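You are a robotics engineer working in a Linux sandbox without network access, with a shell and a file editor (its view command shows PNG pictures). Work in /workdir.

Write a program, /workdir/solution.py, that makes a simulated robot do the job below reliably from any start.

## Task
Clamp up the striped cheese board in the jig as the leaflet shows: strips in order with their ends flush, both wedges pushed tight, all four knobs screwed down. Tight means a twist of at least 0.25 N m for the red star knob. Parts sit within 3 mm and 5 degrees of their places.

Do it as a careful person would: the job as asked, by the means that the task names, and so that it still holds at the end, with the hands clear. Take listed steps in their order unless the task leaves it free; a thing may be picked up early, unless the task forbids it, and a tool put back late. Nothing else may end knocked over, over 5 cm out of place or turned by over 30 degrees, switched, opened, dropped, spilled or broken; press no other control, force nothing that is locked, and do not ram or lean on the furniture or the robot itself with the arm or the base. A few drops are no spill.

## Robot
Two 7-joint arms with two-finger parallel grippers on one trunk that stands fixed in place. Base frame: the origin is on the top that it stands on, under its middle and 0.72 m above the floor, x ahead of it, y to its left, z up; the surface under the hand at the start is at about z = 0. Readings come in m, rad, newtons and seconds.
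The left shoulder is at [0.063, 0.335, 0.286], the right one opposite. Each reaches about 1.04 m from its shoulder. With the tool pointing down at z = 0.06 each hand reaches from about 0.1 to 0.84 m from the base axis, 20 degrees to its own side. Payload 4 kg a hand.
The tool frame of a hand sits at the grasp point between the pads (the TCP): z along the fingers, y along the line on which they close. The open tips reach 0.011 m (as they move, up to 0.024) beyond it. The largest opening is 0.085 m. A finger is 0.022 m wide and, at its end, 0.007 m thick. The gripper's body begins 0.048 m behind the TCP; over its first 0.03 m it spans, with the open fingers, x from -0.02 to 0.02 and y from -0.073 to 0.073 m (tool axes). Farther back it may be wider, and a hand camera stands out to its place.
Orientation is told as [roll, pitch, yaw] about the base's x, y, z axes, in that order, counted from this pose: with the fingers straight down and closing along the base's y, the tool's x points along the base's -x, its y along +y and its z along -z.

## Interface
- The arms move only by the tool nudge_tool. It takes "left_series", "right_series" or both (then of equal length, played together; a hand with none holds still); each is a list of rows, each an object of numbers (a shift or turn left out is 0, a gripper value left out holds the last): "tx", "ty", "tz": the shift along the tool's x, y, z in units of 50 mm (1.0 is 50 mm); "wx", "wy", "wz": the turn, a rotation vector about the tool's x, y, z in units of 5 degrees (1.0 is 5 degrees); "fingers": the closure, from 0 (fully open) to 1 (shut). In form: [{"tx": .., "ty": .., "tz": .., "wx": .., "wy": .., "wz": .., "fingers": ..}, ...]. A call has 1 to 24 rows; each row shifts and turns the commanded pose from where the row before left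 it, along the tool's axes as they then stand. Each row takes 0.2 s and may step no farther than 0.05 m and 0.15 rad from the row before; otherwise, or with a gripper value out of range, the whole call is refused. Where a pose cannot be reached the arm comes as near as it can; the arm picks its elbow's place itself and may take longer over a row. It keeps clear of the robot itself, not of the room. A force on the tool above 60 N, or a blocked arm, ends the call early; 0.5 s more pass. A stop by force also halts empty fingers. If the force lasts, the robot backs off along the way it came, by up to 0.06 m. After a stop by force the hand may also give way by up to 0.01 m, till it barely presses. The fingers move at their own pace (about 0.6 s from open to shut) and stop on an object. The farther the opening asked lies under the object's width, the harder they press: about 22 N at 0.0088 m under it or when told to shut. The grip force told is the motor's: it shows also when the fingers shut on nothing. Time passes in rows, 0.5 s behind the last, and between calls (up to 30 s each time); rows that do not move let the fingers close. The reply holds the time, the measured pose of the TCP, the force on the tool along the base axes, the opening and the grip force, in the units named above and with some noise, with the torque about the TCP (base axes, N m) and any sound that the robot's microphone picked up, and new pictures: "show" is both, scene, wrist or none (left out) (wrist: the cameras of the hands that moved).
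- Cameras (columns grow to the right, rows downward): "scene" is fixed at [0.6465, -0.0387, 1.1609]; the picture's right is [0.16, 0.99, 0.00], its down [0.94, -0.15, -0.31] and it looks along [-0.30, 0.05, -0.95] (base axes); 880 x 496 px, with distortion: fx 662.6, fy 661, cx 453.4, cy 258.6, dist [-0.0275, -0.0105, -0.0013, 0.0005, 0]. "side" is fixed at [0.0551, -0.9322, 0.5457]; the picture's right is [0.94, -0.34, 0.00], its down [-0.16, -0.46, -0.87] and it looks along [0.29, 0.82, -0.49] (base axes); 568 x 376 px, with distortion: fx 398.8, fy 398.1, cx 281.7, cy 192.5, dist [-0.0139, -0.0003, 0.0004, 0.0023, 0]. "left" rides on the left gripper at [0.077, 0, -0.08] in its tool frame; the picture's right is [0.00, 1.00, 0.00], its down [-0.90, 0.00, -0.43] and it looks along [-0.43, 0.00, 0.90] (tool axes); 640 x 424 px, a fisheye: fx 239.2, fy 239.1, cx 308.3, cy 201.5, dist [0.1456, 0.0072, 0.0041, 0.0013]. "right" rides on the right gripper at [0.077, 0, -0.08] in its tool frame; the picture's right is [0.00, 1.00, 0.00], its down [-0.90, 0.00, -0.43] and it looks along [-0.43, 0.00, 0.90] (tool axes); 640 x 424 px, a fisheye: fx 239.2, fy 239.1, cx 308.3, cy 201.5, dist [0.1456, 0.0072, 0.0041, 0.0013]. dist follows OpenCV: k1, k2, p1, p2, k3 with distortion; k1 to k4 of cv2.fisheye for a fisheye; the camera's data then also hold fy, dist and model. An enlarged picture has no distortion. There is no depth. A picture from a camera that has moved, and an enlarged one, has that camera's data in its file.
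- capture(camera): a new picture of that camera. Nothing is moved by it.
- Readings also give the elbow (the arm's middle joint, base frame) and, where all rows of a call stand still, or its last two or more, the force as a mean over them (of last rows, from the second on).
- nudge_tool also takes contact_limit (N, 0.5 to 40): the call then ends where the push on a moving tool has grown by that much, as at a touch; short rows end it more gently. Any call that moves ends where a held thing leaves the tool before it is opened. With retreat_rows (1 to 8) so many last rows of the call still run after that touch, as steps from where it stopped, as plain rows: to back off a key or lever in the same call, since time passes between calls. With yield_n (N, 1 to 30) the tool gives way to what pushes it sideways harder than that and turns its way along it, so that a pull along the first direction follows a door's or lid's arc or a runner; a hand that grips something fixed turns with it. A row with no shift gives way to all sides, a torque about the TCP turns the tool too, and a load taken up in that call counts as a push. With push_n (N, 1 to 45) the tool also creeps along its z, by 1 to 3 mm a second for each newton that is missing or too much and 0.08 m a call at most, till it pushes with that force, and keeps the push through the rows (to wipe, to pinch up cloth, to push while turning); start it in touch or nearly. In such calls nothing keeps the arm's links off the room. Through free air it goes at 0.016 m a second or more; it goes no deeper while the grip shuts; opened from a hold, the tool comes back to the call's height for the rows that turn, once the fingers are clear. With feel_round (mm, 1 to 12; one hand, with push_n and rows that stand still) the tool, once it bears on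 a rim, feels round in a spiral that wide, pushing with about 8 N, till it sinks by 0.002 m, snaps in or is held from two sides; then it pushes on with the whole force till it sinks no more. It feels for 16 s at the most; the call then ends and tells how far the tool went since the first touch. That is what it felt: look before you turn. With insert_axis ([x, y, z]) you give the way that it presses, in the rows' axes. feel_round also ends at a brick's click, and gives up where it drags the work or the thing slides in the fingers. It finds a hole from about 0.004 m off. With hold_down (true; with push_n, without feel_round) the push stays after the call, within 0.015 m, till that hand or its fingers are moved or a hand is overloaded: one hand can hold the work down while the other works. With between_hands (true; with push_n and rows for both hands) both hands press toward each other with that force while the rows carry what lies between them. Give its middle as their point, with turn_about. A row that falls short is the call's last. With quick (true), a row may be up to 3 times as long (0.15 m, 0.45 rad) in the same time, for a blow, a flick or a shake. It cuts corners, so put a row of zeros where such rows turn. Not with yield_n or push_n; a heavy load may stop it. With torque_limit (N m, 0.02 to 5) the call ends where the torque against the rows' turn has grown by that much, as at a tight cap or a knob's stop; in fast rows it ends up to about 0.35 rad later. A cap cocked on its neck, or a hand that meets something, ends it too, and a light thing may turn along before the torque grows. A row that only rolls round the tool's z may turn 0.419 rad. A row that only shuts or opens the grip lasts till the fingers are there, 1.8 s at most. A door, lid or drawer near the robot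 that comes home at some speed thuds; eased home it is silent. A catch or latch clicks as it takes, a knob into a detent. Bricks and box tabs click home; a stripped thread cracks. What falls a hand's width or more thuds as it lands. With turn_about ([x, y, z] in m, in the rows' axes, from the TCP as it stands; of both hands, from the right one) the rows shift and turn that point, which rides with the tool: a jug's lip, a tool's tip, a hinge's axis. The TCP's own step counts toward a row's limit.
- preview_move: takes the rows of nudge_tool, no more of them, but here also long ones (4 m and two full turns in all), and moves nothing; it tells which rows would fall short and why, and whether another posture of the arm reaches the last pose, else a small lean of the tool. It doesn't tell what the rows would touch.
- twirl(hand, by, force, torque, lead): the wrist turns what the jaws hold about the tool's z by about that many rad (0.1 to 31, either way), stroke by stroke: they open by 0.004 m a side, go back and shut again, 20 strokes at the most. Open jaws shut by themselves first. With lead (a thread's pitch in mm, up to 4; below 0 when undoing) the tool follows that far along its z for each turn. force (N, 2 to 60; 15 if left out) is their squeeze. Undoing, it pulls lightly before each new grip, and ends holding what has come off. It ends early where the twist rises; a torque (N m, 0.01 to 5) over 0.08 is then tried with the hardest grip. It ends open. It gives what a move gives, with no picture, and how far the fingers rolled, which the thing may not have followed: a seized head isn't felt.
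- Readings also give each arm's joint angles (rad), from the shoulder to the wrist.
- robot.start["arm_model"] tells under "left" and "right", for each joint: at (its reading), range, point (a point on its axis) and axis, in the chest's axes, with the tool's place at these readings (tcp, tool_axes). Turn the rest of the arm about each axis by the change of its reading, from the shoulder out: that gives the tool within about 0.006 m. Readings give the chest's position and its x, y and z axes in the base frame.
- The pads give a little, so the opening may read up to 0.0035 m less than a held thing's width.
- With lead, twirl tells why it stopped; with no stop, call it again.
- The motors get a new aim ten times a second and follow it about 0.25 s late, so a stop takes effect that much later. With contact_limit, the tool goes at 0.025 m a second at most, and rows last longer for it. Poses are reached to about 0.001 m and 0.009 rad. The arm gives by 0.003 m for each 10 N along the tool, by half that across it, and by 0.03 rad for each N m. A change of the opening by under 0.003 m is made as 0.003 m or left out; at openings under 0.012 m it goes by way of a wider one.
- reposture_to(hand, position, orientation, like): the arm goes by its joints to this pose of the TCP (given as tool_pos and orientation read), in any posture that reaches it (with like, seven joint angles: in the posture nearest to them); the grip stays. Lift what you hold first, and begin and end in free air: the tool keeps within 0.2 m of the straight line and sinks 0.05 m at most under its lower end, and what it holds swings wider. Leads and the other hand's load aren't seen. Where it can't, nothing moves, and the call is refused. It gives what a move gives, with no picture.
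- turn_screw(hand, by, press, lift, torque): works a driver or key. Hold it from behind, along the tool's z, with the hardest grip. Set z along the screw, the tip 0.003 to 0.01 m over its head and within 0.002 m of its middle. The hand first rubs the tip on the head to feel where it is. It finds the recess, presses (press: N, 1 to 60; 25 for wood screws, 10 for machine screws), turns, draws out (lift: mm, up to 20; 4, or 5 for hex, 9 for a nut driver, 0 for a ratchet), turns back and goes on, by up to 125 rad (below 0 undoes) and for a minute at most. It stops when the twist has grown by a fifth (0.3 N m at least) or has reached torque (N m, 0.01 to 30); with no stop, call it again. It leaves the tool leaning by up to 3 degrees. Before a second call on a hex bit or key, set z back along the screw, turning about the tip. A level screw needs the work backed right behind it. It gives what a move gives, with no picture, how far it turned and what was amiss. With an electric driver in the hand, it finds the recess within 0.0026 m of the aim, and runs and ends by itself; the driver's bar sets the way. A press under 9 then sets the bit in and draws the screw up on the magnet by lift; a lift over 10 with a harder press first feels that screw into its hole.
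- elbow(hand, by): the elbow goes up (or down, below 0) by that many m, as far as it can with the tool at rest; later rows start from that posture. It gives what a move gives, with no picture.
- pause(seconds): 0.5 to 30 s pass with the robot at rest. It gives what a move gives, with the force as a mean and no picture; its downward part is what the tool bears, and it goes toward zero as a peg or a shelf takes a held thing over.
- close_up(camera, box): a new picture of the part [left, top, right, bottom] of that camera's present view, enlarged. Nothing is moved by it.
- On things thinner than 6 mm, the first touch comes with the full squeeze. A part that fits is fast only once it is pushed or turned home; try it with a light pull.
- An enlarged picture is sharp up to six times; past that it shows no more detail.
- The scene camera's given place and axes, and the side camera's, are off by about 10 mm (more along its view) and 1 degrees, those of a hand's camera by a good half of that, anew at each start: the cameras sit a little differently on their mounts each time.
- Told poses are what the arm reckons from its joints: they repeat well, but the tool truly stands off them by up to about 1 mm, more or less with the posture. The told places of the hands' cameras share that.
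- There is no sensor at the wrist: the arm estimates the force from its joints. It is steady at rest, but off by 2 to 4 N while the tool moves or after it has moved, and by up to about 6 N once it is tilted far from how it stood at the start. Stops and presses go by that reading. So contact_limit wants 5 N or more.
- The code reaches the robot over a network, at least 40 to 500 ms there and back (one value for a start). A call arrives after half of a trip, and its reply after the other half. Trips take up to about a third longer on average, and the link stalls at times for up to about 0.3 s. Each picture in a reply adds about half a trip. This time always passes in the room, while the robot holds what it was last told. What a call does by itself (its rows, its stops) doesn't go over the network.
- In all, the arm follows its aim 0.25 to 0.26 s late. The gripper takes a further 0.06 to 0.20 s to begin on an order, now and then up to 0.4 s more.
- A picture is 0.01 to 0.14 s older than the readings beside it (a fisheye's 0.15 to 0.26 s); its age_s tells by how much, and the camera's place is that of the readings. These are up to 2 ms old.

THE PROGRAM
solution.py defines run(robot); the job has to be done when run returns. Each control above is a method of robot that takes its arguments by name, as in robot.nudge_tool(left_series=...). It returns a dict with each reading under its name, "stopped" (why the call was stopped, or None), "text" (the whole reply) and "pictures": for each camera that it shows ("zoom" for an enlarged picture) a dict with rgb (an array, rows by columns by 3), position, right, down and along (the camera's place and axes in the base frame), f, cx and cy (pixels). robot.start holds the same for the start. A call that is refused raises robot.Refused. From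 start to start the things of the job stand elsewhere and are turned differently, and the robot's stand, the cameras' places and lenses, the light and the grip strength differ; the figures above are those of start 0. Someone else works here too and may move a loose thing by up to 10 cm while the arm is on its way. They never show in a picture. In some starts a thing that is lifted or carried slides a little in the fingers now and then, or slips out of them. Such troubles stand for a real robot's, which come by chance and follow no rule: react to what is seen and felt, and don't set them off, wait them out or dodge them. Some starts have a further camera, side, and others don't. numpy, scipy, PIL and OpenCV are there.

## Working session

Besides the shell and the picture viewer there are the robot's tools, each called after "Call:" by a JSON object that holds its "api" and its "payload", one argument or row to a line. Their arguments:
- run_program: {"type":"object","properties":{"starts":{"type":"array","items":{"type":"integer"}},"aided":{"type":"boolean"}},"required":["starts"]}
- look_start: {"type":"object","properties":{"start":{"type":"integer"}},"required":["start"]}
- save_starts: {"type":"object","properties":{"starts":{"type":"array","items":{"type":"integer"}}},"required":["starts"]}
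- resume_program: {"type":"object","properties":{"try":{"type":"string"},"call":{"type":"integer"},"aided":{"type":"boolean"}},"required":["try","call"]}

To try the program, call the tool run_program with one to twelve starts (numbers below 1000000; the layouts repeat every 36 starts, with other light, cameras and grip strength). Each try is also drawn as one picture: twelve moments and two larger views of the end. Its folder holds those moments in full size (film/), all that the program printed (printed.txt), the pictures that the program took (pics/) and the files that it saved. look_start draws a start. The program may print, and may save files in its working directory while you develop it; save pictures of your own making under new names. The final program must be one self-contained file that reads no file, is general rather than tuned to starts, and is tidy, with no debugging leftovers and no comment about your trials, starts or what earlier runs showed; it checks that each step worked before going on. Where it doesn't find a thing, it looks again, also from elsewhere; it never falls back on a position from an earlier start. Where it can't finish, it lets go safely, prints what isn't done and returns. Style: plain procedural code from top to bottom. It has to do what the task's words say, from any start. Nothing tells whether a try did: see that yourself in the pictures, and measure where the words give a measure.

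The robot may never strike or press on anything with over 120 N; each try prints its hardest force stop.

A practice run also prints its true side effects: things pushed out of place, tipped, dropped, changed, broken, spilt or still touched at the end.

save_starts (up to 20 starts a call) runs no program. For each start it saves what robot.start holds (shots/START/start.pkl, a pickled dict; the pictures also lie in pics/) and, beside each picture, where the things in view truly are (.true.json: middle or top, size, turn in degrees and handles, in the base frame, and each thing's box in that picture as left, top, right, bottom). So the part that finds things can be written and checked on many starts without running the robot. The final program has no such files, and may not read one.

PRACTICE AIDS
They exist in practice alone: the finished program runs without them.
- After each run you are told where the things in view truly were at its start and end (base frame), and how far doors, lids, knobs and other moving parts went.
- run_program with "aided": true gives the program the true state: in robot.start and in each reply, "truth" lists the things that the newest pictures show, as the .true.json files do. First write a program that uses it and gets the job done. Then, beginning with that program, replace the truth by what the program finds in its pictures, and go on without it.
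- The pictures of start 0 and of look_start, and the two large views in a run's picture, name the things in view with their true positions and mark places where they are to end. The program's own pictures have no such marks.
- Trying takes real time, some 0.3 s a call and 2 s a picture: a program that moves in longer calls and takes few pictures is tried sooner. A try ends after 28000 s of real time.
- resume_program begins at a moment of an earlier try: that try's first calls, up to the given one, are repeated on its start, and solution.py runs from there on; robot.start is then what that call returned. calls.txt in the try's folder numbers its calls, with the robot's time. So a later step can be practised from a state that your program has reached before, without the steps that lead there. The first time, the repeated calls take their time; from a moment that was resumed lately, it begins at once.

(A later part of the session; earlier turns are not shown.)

View /workdir/v/ev0.png

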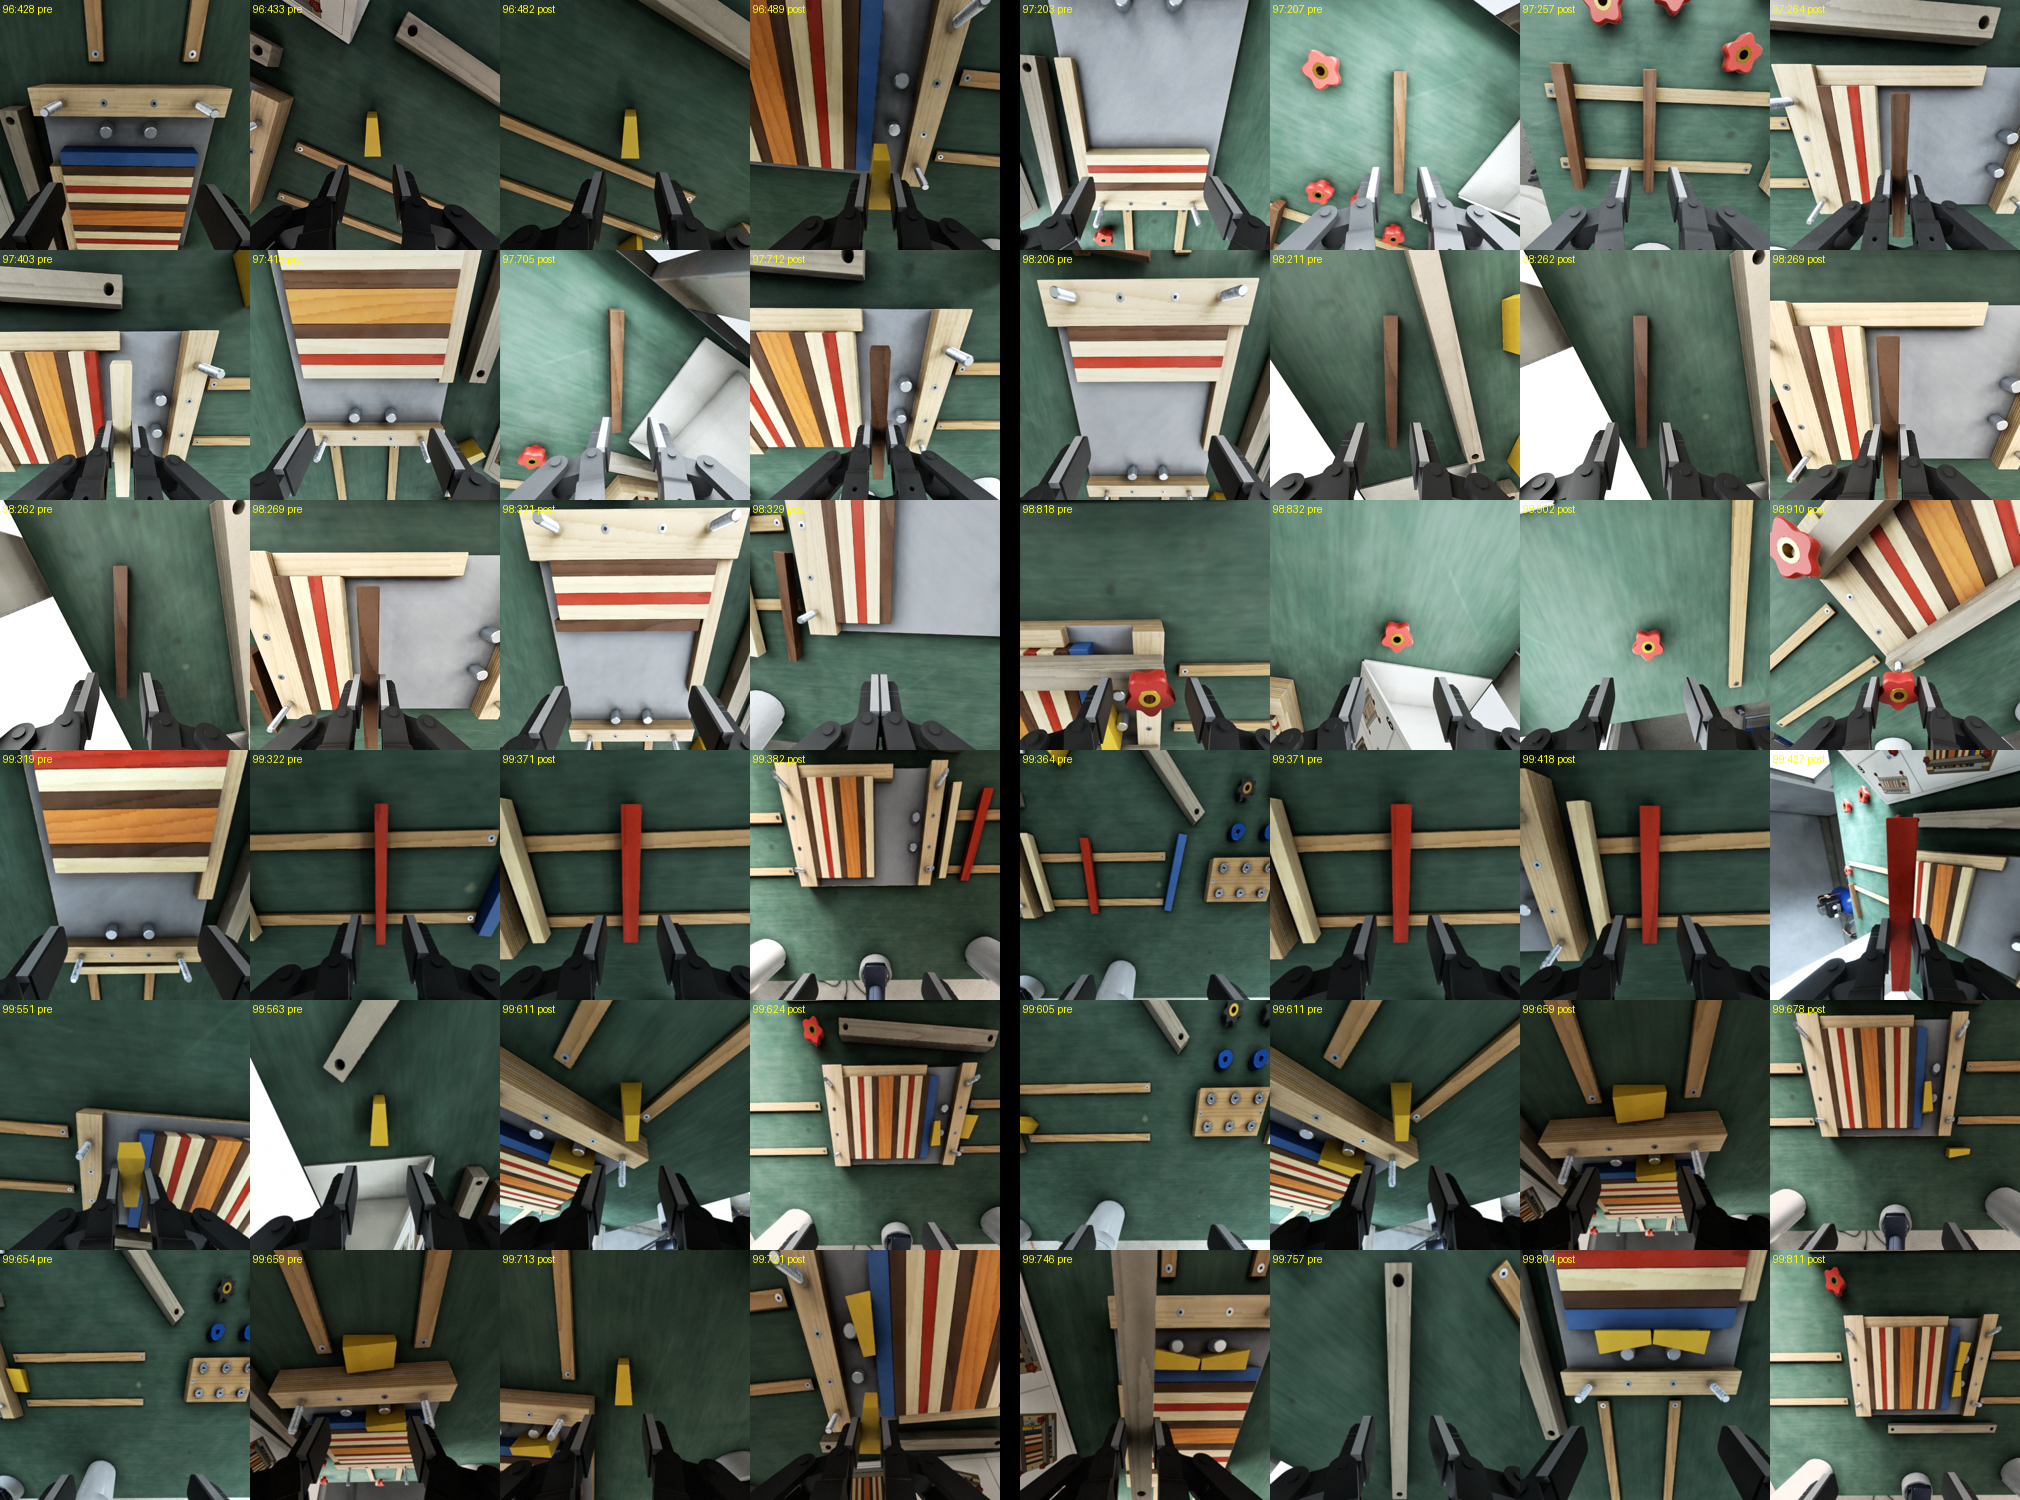

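View /workdir/v/ev1.png

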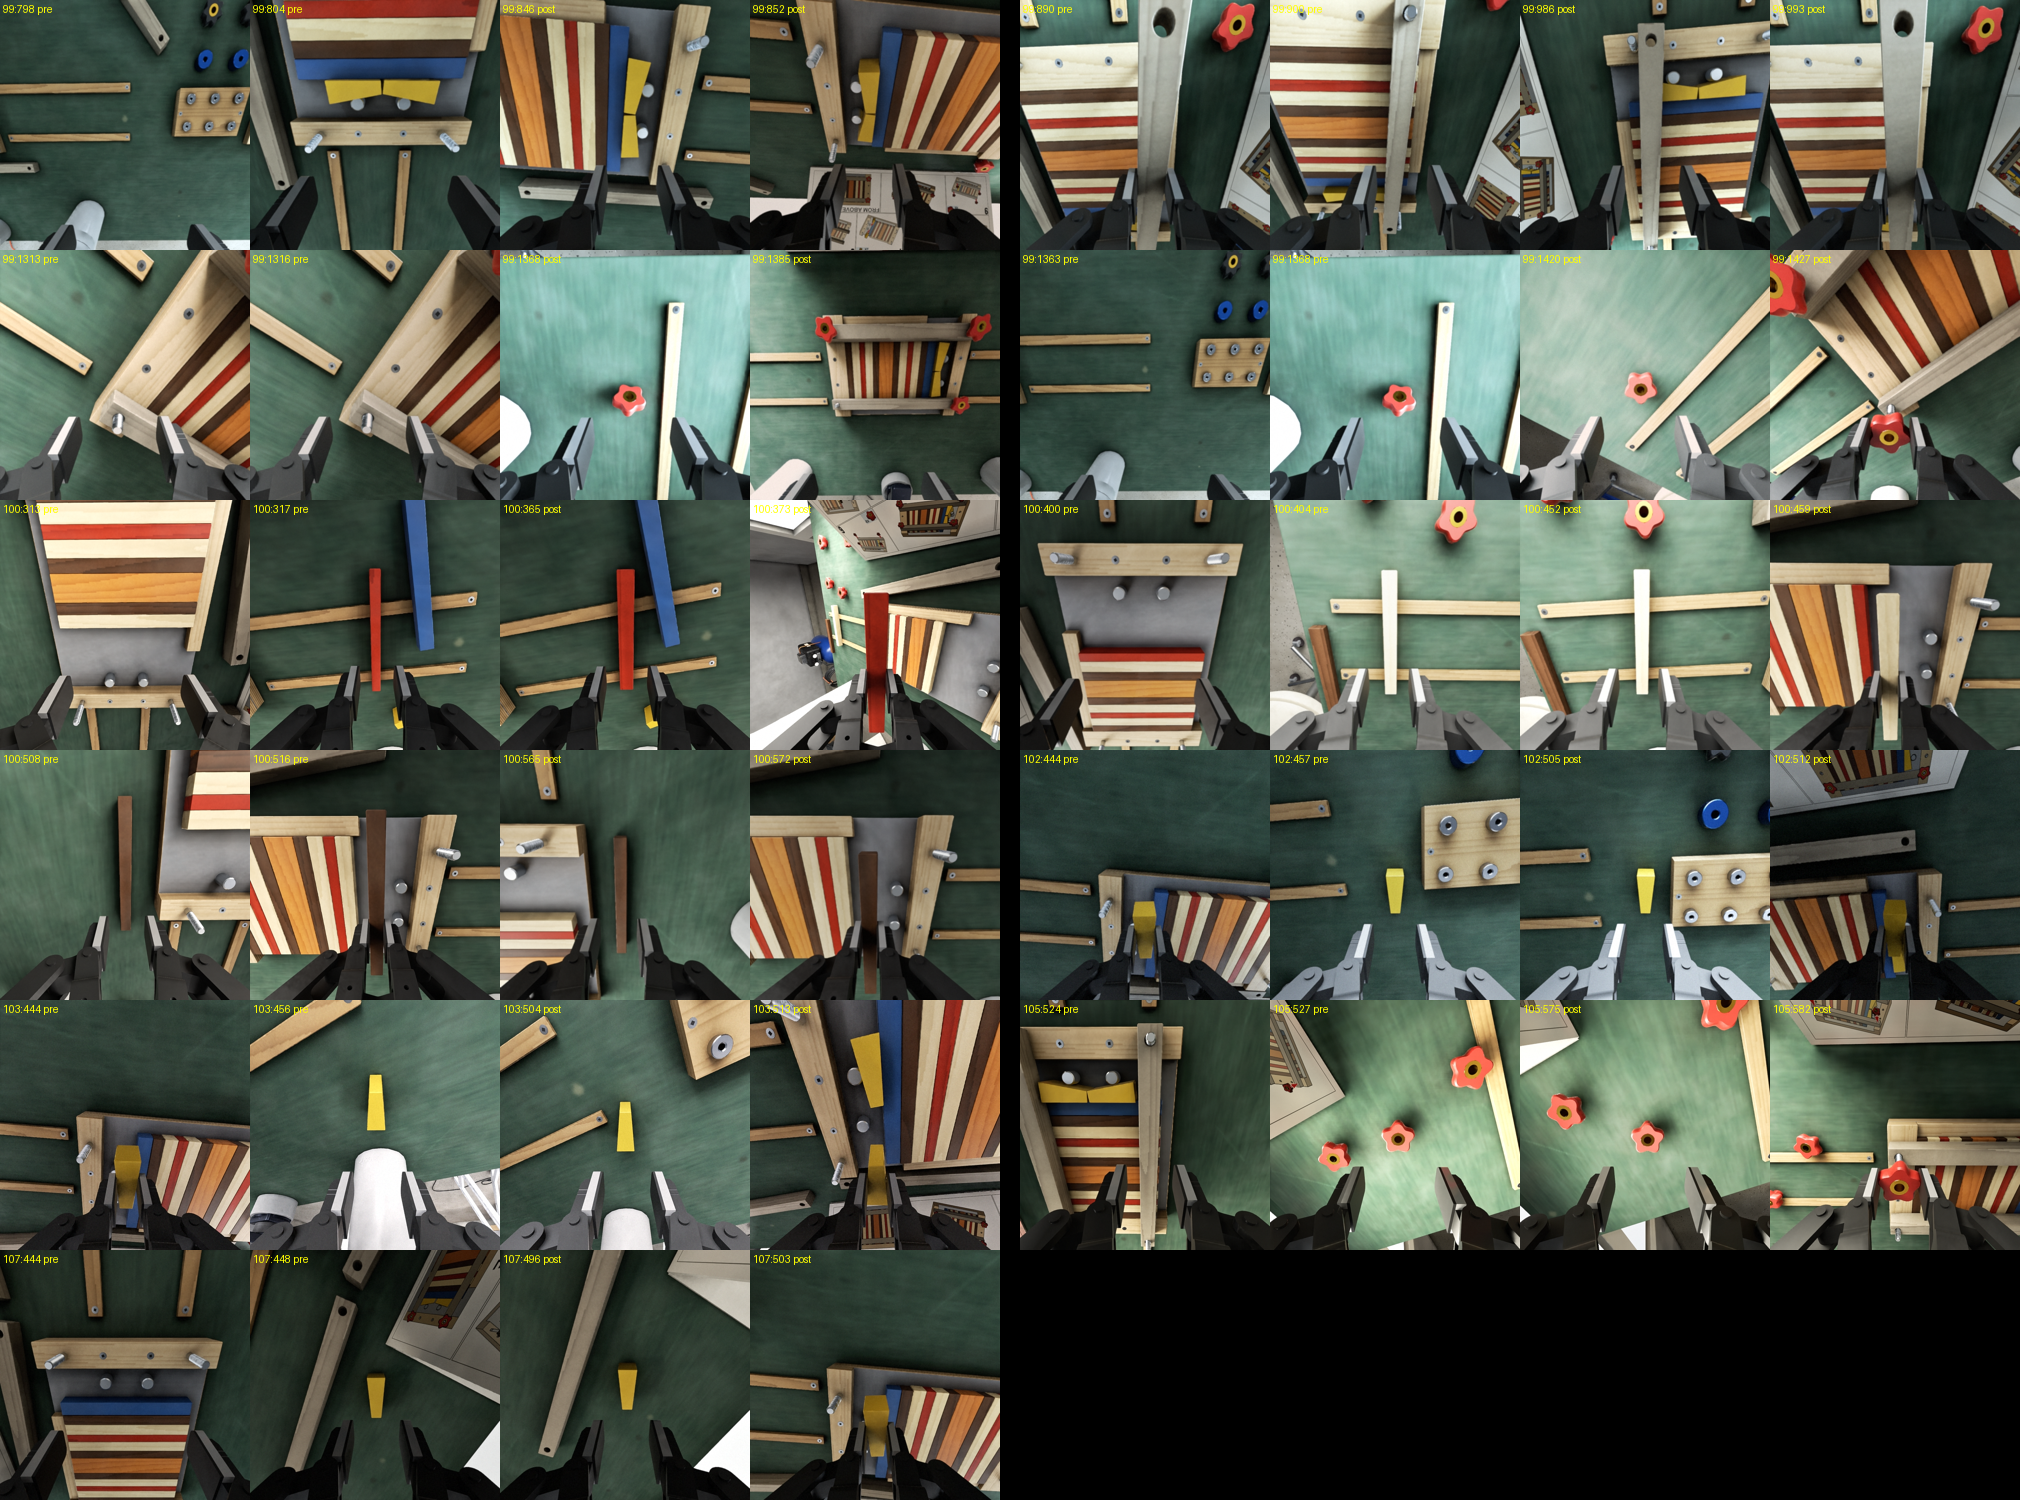

